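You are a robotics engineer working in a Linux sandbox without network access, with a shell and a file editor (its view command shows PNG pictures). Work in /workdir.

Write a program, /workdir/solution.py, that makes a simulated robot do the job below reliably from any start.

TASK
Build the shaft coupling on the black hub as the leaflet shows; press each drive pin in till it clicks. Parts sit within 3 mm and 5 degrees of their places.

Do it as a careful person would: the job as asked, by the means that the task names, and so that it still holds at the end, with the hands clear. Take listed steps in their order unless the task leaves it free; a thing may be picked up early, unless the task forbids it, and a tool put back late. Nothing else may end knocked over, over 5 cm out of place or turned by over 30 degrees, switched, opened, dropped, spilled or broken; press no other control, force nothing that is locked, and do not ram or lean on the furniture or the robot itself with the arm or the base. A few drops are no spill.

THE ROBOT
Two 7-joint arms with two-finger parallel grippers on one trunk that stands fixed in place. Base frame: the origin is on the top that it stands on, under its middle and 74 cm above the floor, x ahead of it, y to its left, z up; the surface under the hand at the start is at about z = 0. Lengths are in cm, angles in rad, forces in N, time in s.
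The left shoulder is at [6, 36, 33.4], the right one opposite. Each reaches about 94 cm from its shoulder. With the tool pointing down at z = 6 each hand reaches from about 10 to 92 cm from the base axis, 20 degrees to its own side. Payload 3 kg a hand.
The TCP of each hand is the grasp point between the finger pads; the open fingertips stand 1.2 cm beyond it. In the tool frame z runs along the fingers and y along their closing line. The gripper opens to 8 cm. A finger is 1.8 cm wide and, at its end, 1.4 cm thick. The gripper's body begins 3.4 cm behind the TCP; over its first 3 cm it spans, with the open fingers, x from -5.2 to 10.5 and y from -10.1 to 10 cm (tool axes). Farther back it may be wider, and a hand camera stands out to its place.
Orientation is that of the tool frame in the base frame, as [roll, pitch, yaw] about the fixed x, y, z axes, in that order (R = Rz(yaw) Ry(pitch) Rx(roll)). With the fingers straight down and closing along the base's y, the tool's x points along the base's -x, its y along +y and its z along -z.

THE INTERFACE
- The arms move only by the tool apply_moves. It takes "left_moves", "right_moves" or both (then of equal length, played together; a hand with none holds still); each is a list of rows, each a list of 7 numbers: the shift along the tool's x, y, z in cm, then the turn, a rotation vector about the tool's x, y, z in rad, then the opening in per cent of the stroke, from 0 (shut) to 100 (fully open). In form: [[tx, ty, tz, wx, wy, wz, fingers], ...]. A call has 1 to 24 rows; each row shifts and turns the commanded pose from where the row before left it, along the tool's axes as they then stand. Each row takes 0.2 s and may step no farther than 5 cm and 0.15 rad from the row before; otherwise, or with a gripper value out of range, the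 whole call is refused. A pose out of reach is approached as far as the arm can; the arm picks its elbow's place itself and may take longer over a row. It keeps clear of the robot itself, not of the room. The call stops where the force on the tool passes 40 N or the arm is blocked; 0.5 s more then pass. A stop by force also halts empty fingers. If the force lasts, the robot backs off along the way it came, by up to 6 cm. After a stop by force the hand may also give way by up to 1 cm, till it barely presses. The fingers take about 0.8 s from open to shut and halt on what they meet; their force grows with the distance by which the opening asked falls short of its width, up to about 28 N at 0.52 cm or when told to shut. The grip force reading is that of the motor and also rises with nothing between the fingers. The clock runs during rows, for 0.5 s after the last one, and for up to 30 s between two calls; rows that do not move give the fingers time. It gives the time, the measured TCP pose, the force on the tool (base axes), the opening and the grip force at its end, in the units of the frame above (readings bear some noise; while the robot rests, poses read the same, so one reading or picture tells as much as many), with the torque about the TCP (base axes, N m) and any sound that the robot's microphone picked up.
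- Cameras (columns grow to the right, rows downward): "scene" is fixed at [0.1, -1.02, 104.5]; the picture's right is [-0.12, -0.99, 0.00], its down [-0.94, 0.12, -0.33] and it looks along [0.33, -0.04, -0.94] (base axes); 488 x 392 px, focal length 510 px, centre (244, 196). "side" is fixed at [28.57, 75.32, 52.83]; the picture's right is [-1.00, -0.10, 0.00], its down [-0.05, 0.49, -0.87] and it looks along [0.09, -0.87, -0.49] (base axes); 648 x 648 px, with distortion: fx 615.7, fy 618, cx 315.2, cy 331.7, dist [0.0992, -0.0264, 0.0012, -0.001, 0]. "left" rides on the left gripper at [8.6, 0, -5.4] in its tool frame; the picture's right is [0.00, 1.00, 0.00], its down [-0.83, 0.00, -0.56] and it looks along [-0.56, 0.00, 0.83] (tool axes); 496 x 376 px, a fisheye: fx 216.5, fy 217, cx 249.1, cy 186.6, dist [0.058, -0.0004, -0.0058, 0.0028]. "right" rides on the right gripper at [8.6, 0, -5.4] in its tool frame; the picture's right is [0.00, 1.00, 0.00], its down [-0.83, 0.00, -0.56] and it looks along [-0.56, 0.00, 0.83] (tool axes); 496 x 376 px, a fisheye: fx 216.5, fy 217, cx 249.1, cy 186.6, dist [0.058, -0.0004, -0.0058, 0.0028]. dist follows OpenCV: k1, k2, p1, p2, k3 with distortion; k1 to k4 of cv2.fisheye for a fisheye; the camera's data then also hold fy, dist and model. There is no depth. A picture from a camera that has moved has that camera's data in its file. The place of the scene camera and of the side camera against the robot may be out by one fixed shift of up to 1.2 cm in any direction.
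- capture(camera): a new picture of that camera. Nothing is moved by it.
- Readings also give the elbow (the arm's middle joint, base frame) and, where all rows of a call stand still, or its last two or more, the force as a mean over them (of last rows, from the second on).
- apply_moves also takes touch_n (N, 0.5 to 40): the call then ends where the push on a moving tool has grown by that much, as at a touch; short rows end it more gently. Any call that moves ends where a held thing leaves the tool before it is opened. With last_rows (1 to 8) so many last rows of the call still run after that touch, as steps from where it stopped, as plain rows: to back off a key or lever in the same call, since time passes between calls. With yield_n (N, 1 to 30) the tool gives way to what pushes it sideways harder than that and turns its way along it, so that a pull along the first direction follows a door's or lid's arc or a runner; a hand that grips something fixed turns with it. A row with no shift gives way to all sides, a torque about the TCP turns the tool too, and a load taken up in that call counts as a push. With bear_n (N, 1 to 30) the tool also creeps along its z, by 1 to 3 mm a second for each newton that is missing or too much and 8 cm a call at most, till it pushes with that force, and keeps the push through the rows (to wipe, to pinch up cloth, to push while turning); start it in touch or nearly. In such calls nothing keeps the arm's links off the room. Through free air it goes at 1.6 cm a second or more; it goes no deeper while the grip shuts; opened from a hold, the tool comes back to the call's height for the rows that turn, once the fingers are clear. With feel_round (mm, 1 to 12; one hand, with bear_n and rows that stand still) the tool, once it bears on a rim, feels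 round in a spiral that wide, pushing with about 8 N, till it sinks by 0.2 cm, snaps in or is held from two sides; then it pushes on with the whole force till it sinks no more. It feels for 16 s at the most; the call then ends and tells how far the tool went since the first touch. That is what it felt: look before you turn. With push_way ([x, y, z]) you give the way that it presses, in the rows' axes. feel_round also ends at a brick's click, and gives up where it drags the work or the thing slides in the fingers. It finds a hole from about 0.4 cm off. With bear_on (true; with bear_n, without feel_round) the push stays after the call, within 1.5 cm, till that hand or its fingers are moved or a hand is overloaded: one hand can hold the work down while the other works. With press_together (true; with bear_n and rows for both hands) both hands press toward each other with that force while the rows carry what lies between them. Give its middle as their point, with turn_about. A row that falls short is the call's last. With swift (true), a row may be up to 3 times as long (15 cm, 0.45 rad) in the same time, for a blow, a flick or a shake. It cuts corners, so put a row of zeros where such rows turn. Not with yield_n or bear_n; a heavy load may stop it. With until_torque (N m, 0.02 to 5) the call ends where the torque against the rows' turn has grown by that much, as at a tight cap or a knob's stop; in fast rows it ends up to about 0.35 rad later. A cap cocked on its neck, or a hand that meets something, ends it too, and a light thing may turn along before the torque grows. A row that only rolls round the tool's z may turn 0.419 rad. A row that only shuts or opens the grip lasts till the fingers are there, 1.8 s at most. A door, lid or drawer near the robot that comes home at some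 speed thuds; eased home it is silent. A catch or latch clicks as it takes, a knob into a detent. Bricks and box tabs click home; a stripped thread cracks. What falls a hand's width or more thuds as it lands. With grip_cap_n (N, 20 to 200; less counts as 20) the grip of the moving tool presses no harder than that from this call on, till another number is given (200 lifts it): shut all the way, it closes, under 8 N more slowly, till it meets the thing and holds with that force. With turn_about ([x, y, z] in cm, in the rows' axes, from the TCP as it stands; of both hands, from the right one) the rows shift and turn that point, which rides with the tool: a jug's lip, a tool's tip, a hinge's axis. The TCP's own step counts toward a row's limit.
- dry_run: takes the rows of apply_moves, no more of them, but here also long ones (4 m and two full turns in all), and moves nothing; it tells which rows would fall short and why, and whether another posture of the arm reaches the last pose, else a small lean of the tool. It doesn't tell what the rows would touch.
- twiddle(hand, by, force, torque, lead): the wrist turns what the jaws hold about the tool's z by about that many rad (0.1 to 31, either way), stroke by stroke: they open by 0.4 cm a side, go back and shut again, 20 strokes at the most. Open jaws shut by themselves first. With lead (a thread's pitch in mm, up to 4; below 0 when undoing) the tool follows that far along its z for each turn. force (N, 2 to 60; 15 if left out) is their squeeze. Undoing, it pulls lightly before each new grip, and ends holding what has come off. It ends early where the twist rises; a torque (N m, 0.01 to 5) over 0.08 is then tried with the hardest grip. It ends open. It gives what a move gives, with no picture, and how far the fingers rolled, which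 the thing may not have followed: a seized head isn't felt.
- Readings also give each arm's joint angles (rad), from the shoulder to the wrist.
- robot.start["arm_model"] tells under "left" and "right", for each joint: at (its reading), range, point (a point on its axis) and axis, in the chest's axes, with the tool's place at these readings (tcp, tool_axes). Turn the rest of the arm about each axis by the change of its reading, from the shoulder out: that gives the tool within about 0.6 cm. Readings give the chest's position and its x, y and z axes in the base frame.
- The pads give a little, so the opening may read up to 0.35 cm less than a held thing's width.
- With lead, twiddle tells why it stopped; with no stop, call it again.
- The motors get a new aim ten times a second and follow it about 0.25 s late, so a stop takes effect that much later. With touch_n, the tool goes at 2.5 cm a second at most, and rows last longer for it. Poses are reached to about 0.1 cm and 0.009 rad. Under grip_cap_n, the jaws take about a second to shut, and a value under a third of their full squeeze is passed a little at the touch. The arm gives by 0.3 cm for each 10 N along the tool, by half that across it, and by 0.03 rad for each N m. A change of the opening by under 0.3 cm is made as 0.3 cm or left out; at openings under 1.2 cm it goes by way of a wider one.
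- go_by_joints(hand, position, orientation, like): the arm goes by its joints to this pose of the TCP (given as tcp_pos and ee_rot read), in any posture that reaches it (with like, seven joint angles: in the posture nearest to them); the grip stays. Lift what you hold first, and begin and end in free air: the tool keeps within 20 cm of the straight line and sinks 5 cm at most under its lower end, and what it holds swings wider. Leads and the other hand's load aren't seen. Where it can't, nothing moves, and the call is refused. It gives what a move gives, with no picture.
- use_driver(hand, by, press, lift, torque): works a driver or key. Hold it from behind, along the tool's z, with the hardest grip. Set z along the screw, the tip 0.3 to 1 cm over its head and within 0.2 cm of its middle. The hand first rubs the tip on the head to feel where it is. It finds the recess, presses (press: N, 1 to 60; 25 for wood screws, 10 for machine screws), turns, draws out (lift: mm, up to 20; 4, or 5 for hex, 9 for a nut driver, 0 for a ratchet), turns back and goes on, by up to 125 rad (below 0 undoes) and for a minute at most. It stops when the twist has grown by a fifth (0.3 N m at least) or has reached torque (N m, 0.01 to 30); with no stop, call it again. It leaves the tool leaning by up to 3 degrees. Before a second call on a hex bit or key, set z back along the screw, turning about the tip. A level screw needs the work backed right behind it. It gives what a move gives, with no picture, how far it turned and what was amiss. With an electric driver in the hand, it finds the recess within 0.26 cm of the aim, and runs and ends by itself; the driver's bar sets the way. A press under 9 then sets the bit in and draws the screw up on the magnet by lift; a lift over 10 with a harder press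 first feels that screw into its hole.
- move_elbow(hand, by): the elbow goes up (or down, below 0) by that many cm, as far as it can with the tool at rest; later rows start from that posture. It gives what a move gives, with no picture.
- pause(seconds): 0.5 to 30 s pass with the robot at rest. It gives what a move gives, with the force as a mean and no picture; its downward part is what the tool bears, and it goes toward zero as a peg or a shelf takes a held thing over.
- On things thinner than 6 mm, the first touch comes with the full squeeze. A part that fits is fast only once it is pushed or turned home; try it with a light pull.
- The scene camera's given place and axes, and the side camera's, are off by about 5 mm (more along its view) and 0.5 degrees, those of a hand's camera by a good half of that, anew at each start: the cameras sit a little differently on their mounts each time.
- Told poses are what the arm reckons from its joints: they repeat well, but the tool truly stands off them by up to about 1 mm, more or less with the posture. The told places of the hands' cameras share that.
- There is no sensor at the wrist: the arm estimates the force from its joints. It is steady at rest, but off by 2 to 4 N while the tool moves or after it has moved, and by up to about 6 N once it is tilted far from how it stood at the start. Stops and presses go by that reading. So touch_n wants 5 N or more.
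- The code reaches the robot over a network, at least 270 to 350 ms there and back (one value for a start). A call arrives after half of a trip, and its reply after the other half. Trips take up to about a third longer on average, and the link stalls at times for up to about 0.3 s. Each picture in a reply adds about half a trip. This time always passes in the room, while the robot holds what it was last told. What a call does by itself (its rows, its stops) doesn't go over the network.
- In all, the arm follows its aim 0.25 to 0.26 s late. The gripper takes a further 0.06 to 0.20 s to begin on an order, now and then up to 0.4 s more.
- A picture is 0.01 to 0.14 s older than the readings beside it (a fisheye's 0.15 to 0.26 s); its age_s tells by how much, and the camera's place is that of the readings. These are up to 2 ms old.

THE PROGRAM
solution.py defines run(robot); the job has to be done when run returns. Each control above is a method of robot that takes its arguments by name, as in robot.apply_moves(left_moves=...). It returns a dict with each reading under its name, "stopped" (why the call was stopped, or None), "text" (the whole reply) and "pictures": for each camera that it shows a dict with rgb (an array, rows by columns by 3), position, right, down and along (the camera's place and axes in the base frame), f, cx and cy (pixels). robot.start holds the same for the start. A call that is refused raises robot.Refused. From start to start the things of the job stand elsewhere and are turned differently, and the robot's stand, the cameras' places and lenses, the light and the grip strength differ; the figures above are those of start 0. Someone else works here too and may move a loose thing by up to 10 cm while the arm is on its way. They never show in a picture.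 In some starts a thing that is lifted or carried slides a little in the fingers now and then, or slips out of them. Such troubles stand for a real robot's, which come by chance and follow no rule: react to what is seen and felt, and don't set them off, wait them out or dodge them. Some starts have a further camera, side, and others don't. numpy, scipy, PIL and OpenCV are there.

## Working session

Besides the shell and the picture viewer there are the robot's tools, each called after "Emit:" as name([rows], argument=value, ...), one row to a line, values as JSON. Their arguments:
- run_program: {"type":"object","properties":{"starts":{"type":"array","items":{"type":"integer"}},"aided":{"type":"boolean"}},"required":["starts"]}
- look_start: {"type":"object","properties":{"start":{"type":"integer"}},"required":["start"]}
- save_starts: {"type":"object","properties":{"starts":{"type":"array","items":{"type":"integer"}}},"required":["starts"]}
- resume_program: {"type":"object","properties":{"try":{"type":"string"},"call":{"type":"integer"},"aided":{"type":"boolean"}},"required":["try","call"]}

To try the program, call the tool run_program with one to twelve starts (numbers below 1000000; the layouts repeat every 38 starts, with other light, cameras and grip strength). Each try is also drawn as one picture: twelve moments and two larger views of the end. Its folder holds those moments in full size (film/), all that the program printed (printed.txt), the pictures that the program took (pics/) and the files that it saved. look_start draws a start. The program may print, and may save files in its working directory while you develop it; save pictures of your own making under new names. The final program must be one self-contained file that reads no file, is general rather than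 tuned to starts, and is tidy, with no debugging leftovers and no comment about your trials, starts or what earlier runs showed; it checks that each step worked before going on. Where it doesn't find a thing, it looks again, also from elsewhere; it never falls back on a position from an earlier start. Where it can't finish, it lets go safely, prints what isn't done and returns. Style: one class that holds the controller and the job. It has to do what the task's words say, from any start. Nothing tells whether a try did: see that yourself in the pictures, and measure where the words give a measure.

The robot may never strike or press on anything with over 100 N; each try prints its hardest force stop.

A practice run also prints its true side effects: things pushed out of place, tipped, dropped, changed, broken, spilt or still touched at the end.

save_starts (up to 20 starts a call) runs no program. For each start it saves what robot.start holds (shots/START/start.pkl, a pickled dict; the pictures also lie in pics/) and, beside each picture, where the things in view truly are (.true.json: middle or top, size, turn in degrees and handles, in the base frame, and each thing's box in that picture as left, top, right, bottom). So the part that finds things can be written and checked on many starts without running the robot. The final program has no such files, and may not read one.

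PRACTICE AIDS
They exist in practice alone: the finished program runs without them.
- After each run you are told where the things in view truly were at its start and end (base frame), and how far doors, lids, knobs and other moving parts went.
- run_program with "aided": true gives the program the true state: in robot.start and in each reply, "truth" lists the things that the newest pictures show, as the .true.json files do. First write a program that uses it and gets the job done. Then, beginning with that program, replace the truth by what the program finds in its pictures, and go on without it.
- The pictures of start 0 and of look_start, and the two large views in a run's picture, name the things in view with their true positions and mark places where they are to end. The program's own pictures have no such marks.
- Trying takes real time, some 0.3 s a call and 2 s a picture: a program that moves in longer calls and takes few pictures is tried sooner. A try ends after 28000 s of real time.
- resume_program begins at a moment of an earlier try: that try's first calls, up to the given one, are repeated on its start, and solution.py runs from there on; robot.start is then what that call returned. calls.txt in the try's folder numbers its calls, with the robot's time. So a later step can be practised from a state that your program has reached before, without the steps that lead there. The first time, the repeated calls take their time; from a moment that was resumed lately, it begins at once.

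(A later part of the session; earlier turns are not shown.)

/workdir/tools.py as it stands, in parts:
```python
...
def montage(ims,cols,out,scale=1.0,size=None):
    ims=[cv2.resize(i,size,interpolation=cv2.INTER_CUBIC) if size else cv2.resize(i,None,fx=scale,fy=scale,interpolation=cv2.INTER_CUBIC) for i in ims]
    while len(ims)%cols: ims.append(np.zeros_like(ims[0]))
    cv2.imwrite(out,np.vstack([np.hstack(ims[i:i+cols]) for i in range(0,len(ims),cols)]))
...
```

```bash
cd /workdir; ls; echo; cat base.py base2.py kin.py cam.py meas.py tools.py
```

```text
base.py
base2.py
cam.py
fix3.npy
k0.py
kin.py
meas.py
pics
runs
shots
solution.py
st.py
start0
tools.py
v

import numpy as np, pickle, time, os
from scipy.spatial.transform import Rotation as Rot
def pose(r,h):
    return np.array(r[h+'_tcp_pos'],float), Rot.from_euler('xyz',r[h+'_ee_rot']).as_matrix()
def Rz(a): return Rot.from_rotvec([0,0,a]).as_matrix()
def Ry(a): return Rot.from_rotvec([0,a,0]).as_matrix()
def down(az,tilt=0.0):
    # tool x (camera side) points to azimuth az; tilt>0 raises the camera side
    return Rz(az)@np.diag([1.,-1,-1])@Ry(tilt)
def rows_to(p0,R0,p1,R1,g,step=4.0,turn=0.14):
    w=Rot.from_matrix(R0.T@R1).as_rotvec()
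    n=int(max(1,np.ceil(np.linalg.norm(p1-p0)/step),np.ceil(np.linalg.norm(w)/turn)))
    rows=[];R=R0
    for i in range(n):
        rows.append([*(R.T@(p1-p0)/n),*(w/n),g]); R=R@Rot.from_rotvec(w/n).as_matrix()
    return [[float(x) for x in r] for r in rows]
class X:
    def __init__(s,robot):
        s.robot=robot; s.r=robot.start; s.log=[]; s.g={'left':100,'right':100}
    def go(s,h,p,R,g=None,step=4.0,**k):
        if g is not None: s.g[h]=g
        rows=rows_to(*pose(s.r,h),np.array(p,float),R,s.g[h],step)
        for i in range(0,len(rows),24):
            t=time.time()
            s.r=s.robot.apply_moves(**{h+'_moves':rows[i:i+24]},**k)
        q,Q=pose(s.r,h)
        print('go',h,np.round(p,2),'err',np.round(q-p,2),np.round(Rot.from_matrix(Q@R.T).as_rotvec(),3),s.r['stopped'],'F',s.r[h+'_contact_force'],'w',s.r[h+'_width'],'t',s.r['time_s'],list(s.r.get('pictures',{})),round(time.time()-t,1))
        return s.r
    def cap(s,c,tag=''):
        r=s.robot.capture(camera=c)
        s.log.append(dict(tag=tag,cam=c,pic=r['pictures'][c],r={k:v for k,v in s.r.items() if k!='pictures'},truth=r.get('truth')))
        return r
    def save(s): pickle.dump(s.log,open('log.pkl','wb'))
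pi=np.pi
class Y(X):
    def __init__(s,robot):
        X.__init__(s,robot); s.K={h:Kin(robot.start,h) for h in ('left','right')} if 'arm_model' in robot.start else None
        s.cmd={h:pose(s.r,h) for h in ('left','right')}
    def show(s,h,tag=''):
        q,Q=pose(s.r,h); p,R=s.cmd[h]
        ex=[l for l in s.r['text'].split('\n') if not l.startswith(('left_','right_','chest','time','left joints','right joints','stops so'))]
        print(tag,h[0],np.round(q,2),'err',np.round(q-p,2),np.round(Rot.from_matrix(Q@R.T).as_rotvec(),3),'F',s.r[h+'_contact_force'],'w',s.r[h+'_width'],s.r[h+'_grip_force'],'t',s.r['time_s'],ex)
    def go(s,h,p,R=None,g=None,step=4.0,hold=0,tag='',**k):
        if g is not None: s.g[h]=g
        R=s.cmd[h][1] if R is None else R; p=np.array(p,float)
        rows=rows_to(*s.cmd[h],p,R,s.g[h],step)+[[0,0,0,0,0,0,s.g[h]]]*hold
        s.cmd[h]=(p,R)
        for i in range(0,len(rows),24):
            s.r=s.robot.apply_moves(**{h+'_moves':rows[i:i+24]},**k)
            if s.r['stopped']: break
        s.show(h,tag)
        if s.r['stopped'] or 'bear_n' in k: s.cmd[h]=pose(s.r,h)
        return s.r
    def by(s,h,d,**k): return s.go(h,s.cmd[h][0]+np.array(d,float),**k)
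    def gj(s,h,p,R):
        q0=np.array(s.r[h+'_joint angles'])
        Q=s.K[h].ik(np.array(p,float),R,200,0.15); c=(np.abs(Q-q0)**2).sum(1)+2*Q[:,2]**2; q=Q[c.argmin()]
        s.r=s.robot.go_by_joints(hand=h,position=[float(v) for v in p],orientation=[float(v) for v in Rot.from_matrix(R).as_euler('xyz')],like=[float(v) for v in q])
        s.cmd[h]=(np.array(p,float),R); s.show(h,'gj')
import numpy as np
def rot_y(a):
    a=np.asarray(a,float); c,s,o,l=np.cos(a),np.sin(a),np.zeros_like(a),np.ones_like(a)
    return np.stack([c,o,s,o,l,o,-s,o,c],-1).reshape(a.shape+(3,3))
def rot_z(a):
    a=np.asarray(a,float); c,s,o,l=np.cos(a),np.sin(a),np.zeros_like(a),np.ones_like(a)
    return np.stack([c,-s,o,s,c,o,o,o,l],-1).reshape(a.shape+(3,3))
def wrap(a): return (a+np.pi)%(2*np.pi)-np.pi
class Kin:
    UP=np.array([8.25,0,31.6]); FORE=np.array([-8.25,0,38.4]); HAND=np.array([-8.8,0,20.7])
    def __init__(s,start,h):
        m=start['arm_model'][h]
        s.S=np.array(m['point'][0])+np.array(start['chest position'])
        k=np.sign(m['axis'][0][2]); s.sign=np.array([k,1,k,1,k,1,k])
        s.lo,s.hi=np.array(m['range']).T
    def frames(s,q):
        q=np.asarray(q)*s.sign
        R3=rot_z(q[...,0])@rot_y(q[...,1])@rot_z(q[...,2])
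        R5=R3@rot_y(q[...,3]); E=s.S+R3@s.UP; W=E+R5@s.FORE
        R5=R5@rot_z(q[...,4]); R6=R5@rot_y(q[...,5])
        return R3,E,R5,W,R6,W+R6@s.HAND,R6@rot_z(q[...,6])
    def fk(s,q): return s.frames(q)[-2:]
    def ik(s,p,R,n=96,margin=0.0):
        q7=np.linspace(s.lo[6],s.hi[6],n)*s.sign[6]
        R6=R@rot_z(-q7); d=p-R6@s.HAND-s.S
        a,b=np.linalg.norm(s.UP),np.linalg.norm(s.FORE)
        c=((d*d).sum(-1)-a*a-b*b)/(2*a*b)
        with np.errstate(invalid='ignore'):
            q4=np.arctan2(s.UP[0],s.UP[2])-np.arctan2(s.FORE[0],s.FORE[2])+np.arccos(c)
            d4=rot_y(-q4)@s.UP+s.FORE
            u,v,w=np.einsum('nij,ni->jn',R6,d)
            sp=np.arccos(d4[:,2]/np.hypot(u,w))
        out=[]
        for k in (1,-1):
            q6=wrap(np.arctan2(-u,w)+k*sp)
            q5=wrap(np.arctan2(0,d4[:,0])-np.arctan2(v,u*np.cos(q6)+w*np.sin(q6)))
            R3=R6@rot_y(-q6)@rot_z(-q5)@rot_y(-q4)
            for e in (1,-1):
                out.append(np.stack([np.arctan2(e*R3[:,1,2],e*R3[:,0,2]),e*np.arccos(np.clip(R3[:,2,2],-1,1)),np.arctan2(e*R3[:,2,1],-e*R3[:,2,0]),q4,q5,q6,q7],-1)*s.sign)
        q=np.concatenate(out)
        return q[((q>s.lo+margin)&(q<s.hi-margin)).all(1)]
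import numpy as np, cv2
from scipy.spatial.transform import Rotation as Rot
class View:
    def __init__(s,pic,fix=np.zeros(6)):
        s.pic=pic; s.rgb=np.asarray(pic['rgb'],np.float32)
        s.R0=np.array([pic['right'],pic['down'],pic['along']],float).T
        s.R0=Rot.from_matrix(s.R0).as_matrix()
        s.p0=np.array(pic['position'],float)
        s.f=np.array([pic['f'],pic.get('fy',pic['f'])]); s.c=np.array([pic['cx'],pic['cy']],float)
        s.k=pic.get('dist'); s.fish=pic.get('model')=='fisheye'; s.set(fix)
    def set(s,fix):
        s.p=s.p0+s.R0@fix[:3]; s.R=s.R0@Rot.from_rotvec(fix[3:6]).as_matrix()
    def px(s,P):
        X=(np.asarray(P)-s.p)@s.R
        if s.fish:
            r=np.hypot(X[...,0],X[...,1])+1e-9; t=np.arctan2(r,X[...,2]); t2=t*t; k=s.k
            u=X[...,:2]*(t*(1+t2*(k[0]+t2*(k[1]+t2*(k[2]+t2*k[3]))))/r)[...,None]
        else:
            u=X[...,:2]/np.maximum(X[...,2:],1e-3)
            if s.k is not None:
                k=s.k; x,y=u[...,0],u[...,1]; r2=x*x+y*y; g=1+r2*(k[0]+r2*(k[1]+r2*k[4]))
                u=np.stack([x*g+2*k[2]*x*y+k[3]*(r2+2*x*x),y*g+k[2]*(r2+2*y*y)+2*k[3]*x*y],-1)
        return u*s.f+s.c
    def ray(s,uv):
        u=(np.asarray(uv,float)-s.c)/s.f
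        if s.fish:
            d=np.linalg.norm(u,axis=-1)+1e-9; t=d.copy(); k=s.k
            for _ in range(8):
                t2=t*t; t=d/(1+t2*(k[0]+t2*(k[1]+t2*(k[2]+t2*k[3]))))
            X=np.concatenate([u*(np.sin(t)/d)[...,None],np.cos(t)[...,None]],-1)
        else:
            X=np.concatenate([u,np.ones(u.shape[:-1]+(1,))],-1)
        return X@s.R.T
    def hit(s,uv,z):
        d=s.ray(uv); return s.p+d*((z-s.p[2])/d[...,2])[...,None]
    def sample(s,uv,img=None):
        uv=np.asarray(uv,np.float32)
        return cv2.remap(s.rgb if img is None else img,uv[...,0],uv[...,1],cv2.INTER_CUBIC)
    def ortho(s,x0,x1,y0,y1,z,res):
        X,Y=np.meshgrid(np.arange(x1,x0,-res),np.arange(y1,y0,-res),indexing='ij')
        return s.sample(s.px(np.stack([X,Y,np.full_like(X,z)],-1)))
from cam import *; from tools import *
from scipy.optimize import least_squares
np.set_printoptions(precision=3,suppress=True,linewidth=150)
def circ(c,r,n=36,a0=0,a1=2*np.pi):
    t=np.linspace(a0,a1,n,endpoint=False); e=np.stack([np.cos(t),np.sin(t),0*t],-1)
    return np.asarray(c)+r*e, np.cross([0,0,1],e), e
def search(v,P,T,N,w,reach):
    u=v.px(P); t=v.px(P+0.02*T)-u; n=np.stack([t[:,1],-t[:,0]],-1); n/=np.linalg.norm(n,axis=1)[:,None]
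    n*=np.sign(((v.px(P+0.02*N)-u)*n).sum(1))[:,None]
    s=np.arange(-reach-0.75,reach+0.76,0.25)
    prof=v.sample(u[:,None]+s[None,:,None]*n[:,None])@np.asarray(w,np.float32)
    g=prof[:,4:]-prof[:,:-4]; s=s[2:-2]
    i=g[:,1:-1].argmax(1)+1; k=np.arange(len(i)); a,b,c=g[k,i-1],g[k,i],g[k,i+1]
    d=s[i]+0.25*np.clip(0.5*(a-c)/np.minimum(a-2*b+c,-1e-6),-1,1)
    ok=(b>6)&(u[:,0]>5)&(u[:,0]<490)&(u[:,1]>5)&(u[:,1]<370)
    return u+d[:,None]*n,n,ok
def fit(views,model,x,prior=None,reaches=(6,4,2,1.5,1.5),draw=None):
    x=np.array(x,float)
    for reach in reaches:
        M=model(x); obs=[search(views[i],*c,w,reach) for i,c,w in M]
        def res(x):
            r=[(((views[i].px(c[0])-o[0])*o[1]).sum(1))[o[2]] for (i,c,w),o in zip(model(x),obs)]
            return np.concatenate(r+([prior(x)] if prior else []))
        sol=least_squares(res,x,loss='cauchy',f_scale=reach/4); x=sol.x
    print('rms',np.sqrt(np.mean(sol.fun**2)),'med',np.median(np.abs(sol.fun)),len(sol.fun))
    return x
G=np.ones(3)/3
if __name__=='__main__':
  L={l['tag']:l for l in pickle.load(open('runs/003_start0/log.pkl','rb'))}
  V={t:View(L[t]['pic']) for t in L}
  def hub(x):
    for v in V.values(): v.set(x[:6])
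    M=[]
    for t,ks in (('hub1',range(6)),('hub2',range(6)),('block',[0,3,4,5]),('shut',[3,4,5]),('pin1',[3,4])):
        for k in ks:
            a=x[8]+k*np.pi/3; c=[x[6]+x[9]*np.cos(a),x[7]+x[9]*np.sin(a),x[10]]
            M.append((t,circ(c,x[11],20),-G)); M.append((t,circ(c,x[12],20),G))
        if t[:3]=='hub': M.append((t,circ([x[6],x[7],x[10]],x[13],60),[0,1,0])); M.append((t,circ([x[6],x[7],x[14]],x[15],30),-G))
    return M
  x=fit(V,hub,[0,0,0,0,0,0,27.9,-8.6,np.radians(179),4.6,3.6,0.88,0.6,6.8,5.4,1.1],lambda x:x[:6]/[.3,.3,.3,.005,.005,.005])
  print(x); fix=x[:6]; np.save('fix3.npy',fix)
  def ring(t,c0,ro,ri,z,wo,wi):
    x=fit(V,lambda x:[(k,circ([x[0],x[1],z],x[2]),wo) for k in t]+[(k,circ([x[0],x[1],z],x[3]),wi) for k in t],[*c0,ro,ri]); print(t,x)
  ring(['collar'],[44.2,10.5],1.2,.75,.8,[-1,0,0.5],[1,0,-.5])
  ring(['leaf2'],[51.7,-5],2.3,1.2,.9,-G,G)
  ring(['leaf2'],[49.8,-15.9],1.3,.75,2,[-1,0.5,0],[1,-.5,0])
  ims=[V['pin1'].ortho(38.3,45.3,-6.,1.,0.7,0.01),V['hub2'].ortho(29.,36.,-12.1,-5.1,x[10],0.01),V['block'].ortho(26.,42.,5.,21.,3.0,16/700),V['collar'].ortho(26.,42.,5.,21.,3.0,16/700)]
  ims=[i.clip(0,255).astype(np.uint8)[:700,:700,::-1].copy() for i in ims]
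  for im in ims[:2]:
    for k in range(0,700,50): im[k,::4]=(0,0,255); im[::4,k]=(0,0,255)
  montage(ims,2,'v/a.png',0.8)
  def drv(x):
    for v in V.values(): v.set(x[:6])
    M=[]
    for t,ks in (('driven',range(6)),('driven2',range(6))):
        for k in ks:
            a=x[8]+k*np.pi/3; c=[x[6]+x[9]*np.cos(a),x[7]+x[9]*np.sin(a),x[10]]
            M.append((t,circ(c,x[11],20),G))
        M.append((t,circ([x[6],x[7],x[10]],6.8,60),-G)); M.append((t,circ([x[6],x[7],4.6],x[12],30),G)); 
    return M
  x=fit(V,drv,[0,0,0,0,0,0,38.9,-42.5,np.radians(-101),4.6,1.8,1.45,1.2],lambda x:x[:6]/[.3,.3,.3,.005,.005,.005]);print(x)
import cv2, numpy as np, pickle
def montage(ims,cols,out,scale=1.0,size=None):
    ims=[cv2.resize(i,size,interpolation=cv2.INTER_CUBIC) if size else cv2.resize(i,None,fx=scale,fy=scale,interpolation=cv2.INTER_CUBIC) for i in ims]
    while len(ims)%cols: ims.append(np.zeros_like(ims[0]))
    cv2.imwrite(out,np.vstack([np.hstack(ims[i:i+cols]) for i in range(0,len(ims),cols)]))
def bgr(p): return np.ascontiguousarray(p['rgb'][...,::-1])
```

```bash
cd /workdir; ls shots/0 shots/0/pics; cat shots/0/pics/000_scene.true.json | head -c 5000; echo; cat st.py; ls runs
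```

```text
shots/0:
pics
start.pkl

shots/0/pics:
000_left.json
000_left.png
000_left.true.json
000_right.json
000_right.png
000_right.true.json
000_scene.json
000_scene.png
000_scene.true.json
000_side.json
000_side.png
000_side.true.json
{"time_s": 0.0, "things": [{"name": "driving hub", "centre": [27.9, -8.6, 2.7], "size": [13.6, 13.6, 5.4], "yaw": 179.0, "tilt": 0, "foot_top_z": [0.0, 5.4], "box": [229, 198, 296, 264]}, {"name": "brass collar", "centre": [58.8, 23.9, 0.4], "size": [2.4, 2.4, 0.8], "yaw": -175.0, "tilt": 0, "foot_top_z": [0.0, 0.8], "box": [96, 114, 108, 125]}, {"name": "rubber buffer", "centre": [33.0, -21.9, 1.0], "size": [2.6, 2.6, 2.0], "yaw": 19.0, "tilt": 0, "foot_top_z": [0.0, 2.0], "box": [314, 195, 327, 209]}, {"name": "brass collar", "centre": [18.8, 7.5, 0.4], "size": [2.4, 2.4, 0.8], "yaw": -16.0, "tilt": 0, "foot_top_z": [0.0, 0.8], "box": [184, 280, 196, 292]}, {"name": "rubber buffer", "centre": [49.8, -15.9, 1.0], "size": [2.6, 2.6, 2.0], "yaw": -127.0, "tilt": 0, "foot_top_z": [0.0, 2.0], "box": [275, 128, 288, 142]}, {"name": "brass collar", "centre": [44.7, -28.4, 0.4], "size": [2.4, 2.4, 0.8], "yaw": 44.0, "tilt": 0, "foot_top_z": [0.0, 0.8], "box": [335, 145, 346, 156]}, {"name": "rubber buffer", "centre": [28.2, -20.0, 1.0], "size": [2.6, 2.6, 2.0], "yaw": -169.0, "tilt": 0, "foot_top_z": [0.0, 2.0], "box": [309, 218, 323, 232]}, {"name": "brass collar", "centre": [44.2, 10.5, 0.4], "size": [2.4, 2.4, 0.8], "yaw": -134.0, "tilt": 0, "foot_top_z": [0.0, 0.8], "box": [160, 167, 172, 178]}, {"name": "rubber buffer", "centre": [13.5, -20.5, 1.0], "size": [2.6, 2.6, 2.0], "yaw": -105.0, "tilt": 0, "foot_top_z": [0.0, 2.0], "box": [324, 288, 338, 302]}, {"name": "brass collar", "centre": [42.5, 28.2, 0.4], "size": [2.4, 2.4, 0.8], "yaw":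 177.0, "tilt": 0, "foot_top_z": [0.0, 0.8], "box": [79, 183, 91, 194]}, {"name": "rubber buffer", "centre": [23.1, -28.8, 1.0], "size": [2.6, 2.6, 2.0], "yaw": 177.0, "tilt": 0, "foot_top_z": [0.0, 2.0], "box": [355, 237, 369, 251]}, {"name": "brass collar", "centre": [17.1, 16.1, 0.4], "size": [2.4, 2.4, 0.8], "yaw": 65.0, "tilt": 0, "foot_top_z": [0.0, 0.8], "box": [141, 293, 154, 306]}, {"name": "rubber buffer", "centre": [37.7, -18.9, 1.0], "size": [2.6, 2.6, 2.0], "yaw": 92.0, "tilt": 0, "foot_top_z": [0.0, 2.0], "box": [297, 177, 310, 191]}, {"name": "nylon spacer", "centre": [51.7, -5.0, 0.5], "size": [4.6, 4.6, 0.9], "yaw": 2.0, "tilt": 0, "foot_top_z": [0.0, 0.9], "box": [222, 124, 242, 144]}, {"name": "driven hub", "centre": [38.9, -42.5, 2.3], "size": [13.6, 13.6, 4.6], "yaw": -101.0, "tilt": 0, "foot_top_z": [0.0, 4.6], "box": [377, 137, 442, 197]}, {"name": "drive pin", "centre": [41.8, -2.5, 0.7], "size": [1.4, 1.4, 4.5], "yaw": -170.0, "tilt": 90, "foot_top_z": [0.0, 1.4], "box": [220, 165, 231, 185]}]}
import pickle, json, glob, numpy as np
for i in range(20,40):
    s=pickle.load(open(f'shots/{i}/start.pkl','rb'))
    print('==',i, {c:(p['rgb'].shape[:2],round(p['f']),p.get('model')) for c,p in s['pictures'].items()}, s['left_tcp_pos'], s['right_tcp_pos'], s['chest position'], s['arm_model']['left']['point'][0], s['pictures']['scene']['position'])
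    T={}
    for f in glob.glob(f'shots/{i}/pics/*.true.json'):
        for t in json.load(open(f))['things']:
            T[(t['name'],tuple(t['centre']))]=t
    for n in sorted(set(k[0] for k in T)):
        print('   ',n,[ (k[1][:2],T[k]['yaw']) if 'hub' in n or 'pin' in n else k[1][:2] for k in T if k[0]==n], set((tuple(T[k]['size']),k[1][2]) for k in T if k[0]==n))
003_start0
004_start0
005_start0
006_start0
007_start1
007_start2
007_start3
007_start4
007_start5
007_start6
007_start7
007_start8
```

View /workdir/start0/pics/000_scene.png

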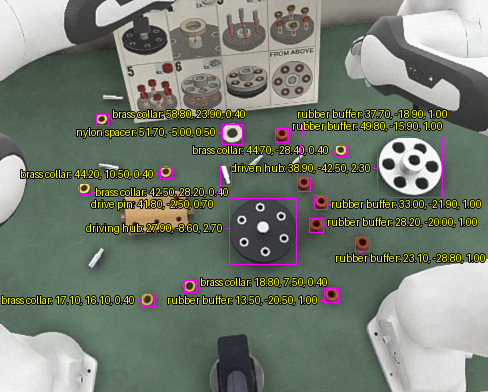

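```bash
cd /workdir; python3 -c "
from tools import *
ims=[cv2.imread(f'shots/{i}/pics/000_scene.png') for i in range(12)]
montage(ims,4,'v/a.png',size=(488,392))
import pickle
for i in range(38):
    s=pickle.load(open(f'shots/{i}/start.pkl','rb'))
    print(i,{c:(p['rgb'].shape[:2],round(p['f']),p.get('model')) for c,p in s['pictures'].items() if c!='right'}, s['pictures']['scene']['position'],s['pictures']['scene']['along'], s['left_tcp_pos'], s['right_tcp_pos'],s['arm_model']['left']['point'][0],s['chest position'])
"
```

```text
0 {'scene': ((392, 488), 510, None), 'left': ((376, 496), 216, 'fisheye'), 'side': ((648, 648), 616, 'radial')} [ 1.000e-01 -1.020e+00  1.045e+02] [ 0.3292 -0.0409 -0.9434] [65.6, 8.86, 27.69] [46.27, -34.15, 26.66] [6.0, 36.0, 0.0] [0.01, 0.0, 33.4]
1 {'scene': ((392, 488), 414, None), 'left': ((376, 496), 216, 'fisheye'), 'side': ((648, 648), 849, 'radial')} [  3.4    2.68 115.03] [ 0.1494  0.0562 -0.9872] [52.05, 40.45, 27.22] [65.09, -19.03, 30.97] [6.0, 36.0, 0.0] [-0.0, -0.01, 33.39]
2 {'scene': ((392, 488), 444, None), 'left': ((376, 496), 216, 'fisheye'), 'side': ((648, 648), 874, 'radial')} [-10.41  16.48 105.44] [ 0.4222 -0.1817 -0.8881] [55.96, 10.53, 25.51] [49.91, -35.13, 34.95] [6.0, 36.0, 0.0] [0.01, -0.01, 33.4]
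3 {'scene': ((392, 488), 190, None), 'left': ((376, 496), 216, 'fisheye'), 'side': ((648, 648), 682, 'radial')} [-9.5  -0.27 87.51] [ 0.3985 -0.0163 -0.917 ] [61.78, 20.64, 25.65] [60.76, -26.9, 35.31] [6.0, 36.0, 0.0] [-0.01, 0.01, 33.4]
4 {'scene': ((392, 488), 436, None), 'left': ((376, 496), 216, 'fisheye'), 'side': ((648, 648), 685, 'radial')} [ 11.43   3.44 107.29] [ 0.1238 -0.0279 -0.9919] [54.91, 36.07, 31.37] [51.07, -9.13, 35.9] [6.0, 36.0, 0.0] [0.0, -0.01, 33.42]
5 {'scene': ((392, 488), 447, None), 'left': ((376, 496), 216, 'fisheye'), 'side': ((648, 648), 844, 'radial')} [  7.14  -6.55 104.67] [ 0.1514  0.0295 -0.988 ] [47.28, 29.97, 29.4] [56.7, -14.51, 29.21] [6.0, 36.0, 0.0] [-0.0, 0.02, 33.4]
6 {'scene': ((392, 488), 471, None), 'left': ((376, 496), 216, 'fisheye'), 'side': ((648, 648), 874, 'radial')} [  2.93  -0.62 106.77] [ 0.3128  0.0347 -0.9492] [55.2, 25.72, 28.57] [58.14, -23.64, 30.65] [6.0, 36.0, 0.0] [-0.02, 0.01, 33.38]
7 {'scene': ((392, 488), 377, None), 'left': ((376, 496), 216, 'fisheye'), 'side': ((648, 648), 796, 'radial')} [ 21.22  11.33 104.82] [ 0.0034 -0.087  -0.9962] [57.07, 33.9, 32.24] [50.27, -18.18, 32.62] [6.0, 36.0, 0.0] [-0.02, 0.0, 33.38]
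8 {'scene': ((392, 488), 414, None), 'left': ((376, 496), 216, 'fisheye'), 'side': ((648, 648), 731, 'radial')} [ 14.61  -3.72 105.33] [ 0.1277  0.1339 -0.9827] [58.55, 30.45, 27.18] [55.0, -19.02, 25.94] [6.0, 36.0, 0.0] [-0.01, -0.0, 33.4]
9 {'scene': ((392, 488), 402, None), 'left': ((376, 496), 216, 'fisheye'), 'side': ((648, 648), 874, 'radial')} [ -0.93  -3.43 108.84] [ 0.2253  0.0502 -0.973 ] [50.94, 32.14, 26.1] [59.16, -24.45, 33.79] [6.0, 36.0, 0.0] [0.02, 0.0, 33.4]
10 {'scene': ((392, 488), 476, None), 'left': ((376, 496), 216, 'fisheye'), 'side': ((648, 648), 704, 'radial')} [ -1.96   7.41 102.88] [ 0.3145 -0.0273 -0.9489] [59.09, 20.23, 35.71] [52.42, -25.56, 29.09] [6.0, 36.0, 0.0] [0.0, -0.0, 33.39]
11 {'scene': ((392, 488), 429, None), 'left': ((376, 496), 216, 'fisheye'), 'side': ((648, 648), 728, 'radial')} [ -8.52  -5.95 110.65] [ 0.256   0.0194 -0.9665] [62.2, 19.55, 28.67] [49.21, -40.1, 27.48] [6.0, 36.0, 0.0] [-0.0, 0.01, 33.39]
12 {'scene': ((392, 488), 518, None), 'left': ((376, 496), 216, 'fisheye'), 'side': ((648, 648), 756, 'radial')} [  2.15  -7.2  106.5 ] [ 0.2604  0.0952 -0.9608] [51.43, 21.98, 26.33] [52.6, -20.48, 26.62] [6.0, 36.0, 0.0] [-0.0, -0.01, 33.41]
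13 {'scene': ((392, 488), 538, None), 'left': ((376, 496), 216, 'fisheye'), 'side': ((648, 648), 693, 'radial')} [ -9.94   8.51 137.05] [ 0.2514  0.0083 -0.9679] [48.09, 46.9, 29.03] [65.0, -1.33, 27.79] [6.0, 36.0, 0.0] [-0.01, -0.01, 33.41]
14 {'scene': ((392, 488), 478, None), 'left': ((376, 496), 216, 'fisheye'), 'side': ((648, 648), 779, 'radial')} [  9.58 -14.83 107.05] [ 0.1822  0.1239 -0.9754] [56.01, 9.44, 25.7] [50.95, -30.37, 28.76] [6.0, 36.0, 0.0] [-0.01, -0.0, 33.4]
15 {'scene': ((392, 488), 361, None), 'left': ((376, 496), 216, 'fisheye'), 'side': ((648, 648), 676, 'radial')} [ -5.3    1.08 102.05] [ 0.3386  0.0213 -0.9407] [63.07, 30.18, 28.58] [64.82, -16.22, 28.62] [6.0, 36.0, 0.0] [0.01, 0.02, 33.4]
16 {'scene': ((392, 488), 507, None), 'left': ((376, 496), 216, 'fisheye'), 'side': ((648, 648), 874, 'radial')} [ -8.77  -2.63 108.48] [ 0.3447 -0.0575 -0.9369] [61.52, 1.37, 35.59] [47.46, -47.53, 27.33] [6.0, 36.0, 0.0] [0.01, 0.0, 33.39]
17 {'scene': ((392, 488), 443, None), 'left': ((376, 496), 216, 'fisheye'), 'side': ((648, 648), 698, 'radial')} [  5.25  -0.29 104.27] [ 0.2121 -0.0111 -0.9772] [54.91, 11.01, 26.64] [50.78, -25.95, 31.61] [6.0, 36.0, 0.0] [0.02, 0.01, 33.4]
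18 {'scene': ((392, 488), 462, None), 'left': ((376, 496), 216, 'fisheye'), 'side': ((648, 648), 796, 'radial')} [  7.94   8.49 105.42] [ 0.1966 -0.152  -0.9686] [61.08, 21.9, 35.48] [52.4, -28.26, 28.13] [6.0, 36.0, 0.0] [-0.0, 0.01, 33.39]
19 {'scene': ((392, 488), 427, None), 'left': ((376, 496), 216, 'fisheye'), 'side': ((648, 648), 646, 'radial')} [  6.34   4.92 109.34] [ 0.1475 -0.0705 -0.9865] [63.55, 26.74, 32.02] [57.3, -22.21, 33.21] [6.0, 36.0, 0.0] [0.01, 0.01, 33.37]
20 {'scene': ((392, 488), 538, None), 'left': ((376, 496), 216, 'fisheye'), 'side': ((648, 648), 874, 'radial')} [ -6.96   8.53 142.19] [ 0.2456 -0.0617 -0.9674] [55.95, 18.18, 33.85] [55.75, -28.33, 29.59] [6.0, 36.0, 0.0] [0.01, -0.0, 33.4]
21 {'scene': ((392, 488), 374, None), 'left': ((376, 496), 216, 'fisheye'), 'side': ((648, 648), 697, 'radial')} [  6.3    2.25 109.81] [ 0.1802 -0.0134 -0.9835] [57.85, 13.35, 27.78] [44.79, -31.04, 28.52] [6.0, 36.0, 0.0] [0.01, 0.01, 33.4]
22 {'scene': ((392, 488), 442, None), 'left': ((376, 496), 216, 'fisheye'), 'side': ((648, 648), 874, 'radial')} [ 38.46   0.87 114.93] [-0.0827  0.0779 -0.9935] [53.04, 39.39, 26.84] [56.09, -12.9, 34.85] [6.0, 36.0, 0.0] [-0.0, -0.01, 33.42]
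23 {'scene': ((392, 488), 416, None), 'left': ((376, 496), 216, 'fisheye'), 'side': ((648, 648), 739, 'radial')} [  6.57 -11.1  103.61] [ 0.172   0.2127 -0.9619] [50.16, 38.91, 29.74] [54.91, -10.45, 27.76] [6.0, 36.0, 0.0] [-0.02, 0.01, 33.4]
24 {'scene': ((392, 488), 429, None), 'left': ((376, 496), 216, 'fisheye'), 'side': ((648, 648), 842, 'radial')} [  7.92  -2.2  111.1 ] [ 0.2159  0.0698 -0.9739] [49.33, 29.19, 29.29] [64.41, -22.79, 26.16] [6.0, 36.0, 0.0] [-0.01, -0.0, 33.42]
25 {'scene': ((392, 488), 477, None), 'left': ((376, 496), 216, 'fisheye'), 'side': ((648, 648), 616, 'radial')} [  9.71  -3.01 108.26] [ 0.1619 -0.0225 -0.9865] [55.39, 18.22, 25.98] [49.02, -27.04, 28.36] [6.0, 36.0, 0.0] [-0.0, 0.03, 33.39]
26 {'scene': ((392, 488), 435, None), 'left': ((376, 496), 216, 'fisheye'), 'side': ((648, 648), 769, 'radial')} [  3.17  -7.78 107.03] [ 0.2174  0.0095 -0.976 ] [61.27, 23.77, 35.78] [57.06, -27.37, 32.16] [6.0, 36.0, 0.0] [0.01, 0.01, 33.4]
27 {'scene': ((392, 488), 361, None), 'left': ((376, 496), 216, 'fisheye'), 'side': ((648, 648), 668, 'radial')} [  4.43  -5.61 102.74] [ 0.1596  0.0364 -0.9865] [61.89, 19.67, 27.7] [53.72, -24.72, 28.52] [6.0, 36.0, 0.0] [0.0, -0.0, 33.39]
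28 {'scene': ((392, 488), 463, None), 'left': ((376, 496), 216, 'fisheye'), 'side': ((648, 648), 874, 'radial')} [ -3.36  -0.98 110.02] [ 0.1869  0.0148 -0.9823] [56.24, -5.48, 32.47] [37.01, -47.25, 29.82] [6.0, 36.0, 0.0] [0.02, 0.01, 33.41]
29 {'scene': ((392, 488), 470, None), 'left': ((376, 496), 216, 'fisheye'), 'side': ((648, 648), 846, 'radial')} [  0.53  11.99 106.39] [ 0.2791 -0.1125 -0.9537] [60.71, 26.21, 33.53] [49.22, -16.8, 35.81] [6.0, 36.0, 0.0] [0.01, 0.0, 33.41]
30 {'scene': ((392, 488), 414, None), 'left': ((376, 496), 216, 'fisheye'), 'side': ((648, 648), 701, 'radial')} [  6.8   -5.5  108.11] [ 0.1779  0.0273 -0.9837] [49.55, 28.25, 33.82] [57.49, -15.85, 29.39] [6.0, 36.0, 0.0] [-0.01, 0.01, 33.4]
31 {'scene': ((392, 488), 524, None), 'left': ((376, 496), 216, 'fisheye'), 'side': ((648, 648), 786, 'radial')} [  8.64   4.96 103.39] [ 0.2453 -0.0735 -0.9667] [60.21, 19.85, 32.99] [58.3, -29.84, 33.78] [6.0, 36.0, 0.0] [0.02, 0.01, 33.39]
32 {'scene': ((392, 488), 430, None), 'left': ((376, 496), 216, 'fisheye'), 'side': ((648, 648), 654, 'radial')} [  9.64 -18.91 106.38] [ 0.236   0.1594 -0.9586] [49.25, 21.47, 30.29] [62.09, -30.13, 29.1] [6.0, 36.0, 0.0] [0.0, 0.01, 33.4]
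33 {'scene': ((392, 488), 418, None), 'left': ((376, 496), 216, 'fisheye'), 'side': ((648, 648), 781, 'radial')} [  9.63  17.4  105.45] [ 0.1591 -0.1974 -0.9673] [52.84, 34.84, 25.64] [53.29, -17.11, 26.71] [6.0, 36.0, 0.0] [0.0, -0.02, 33.4]
34 {'scene': ((392, 488), 423, None), 'left': ((376, 496), 216, 'fisheye'), 'side': ((648, 648), 874, 'radial')} [ 14.26   4.46 105.95] [ 0.1882  0.047  -0.981 ] [37.9, 48.99, 29.68] [48.49, 0.49, 28.87] [6.0, 36.0, 0.0] [-0.0, -0.02, 33.39]
35 {'scene': ((392, 488), 405, None), 'left': ((376, 496), 216, 'fisheye'), 'side': ((648, 648), 798, 'radial')} [ -3.35   0.17 100.16] [ 0.3716 -0.0966 -0.9233] [53.35, 17.05, 26.26] [58.4, -23.19, 32.46] [6.0, 36.0, 0.0] [0.0, 0.01, 33.39]
36 {'scene': ((392, 488), 538, None), 'left': ((376, 496), 216, 'fisheye'), 'side': ((648, 648), 766, 'radial')} [  6.3   10.12 113.02] [ 0.2414 -0.0014 -0.9704] [56.68, 37.07, 32.01] [56.59, -7.16, 36.34] [6.0, 36.0, 0.0] [0.0, -0.01, 33.39]
37 {'scene': ((392, 488), 538, None), 'left': ((376, 496), 216, 'fisheye'), 'side': ((648, 648), 638, 'radial')} [ 13.08  19.67 147.23] [ 0.0674 -0.1198 -0.9905] [50.16, 15.94, 32.27] [50.21, -26.89, 26.31] [6.0, 36.0, 0.0] [-0.0, -0.01, 33.4]
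```

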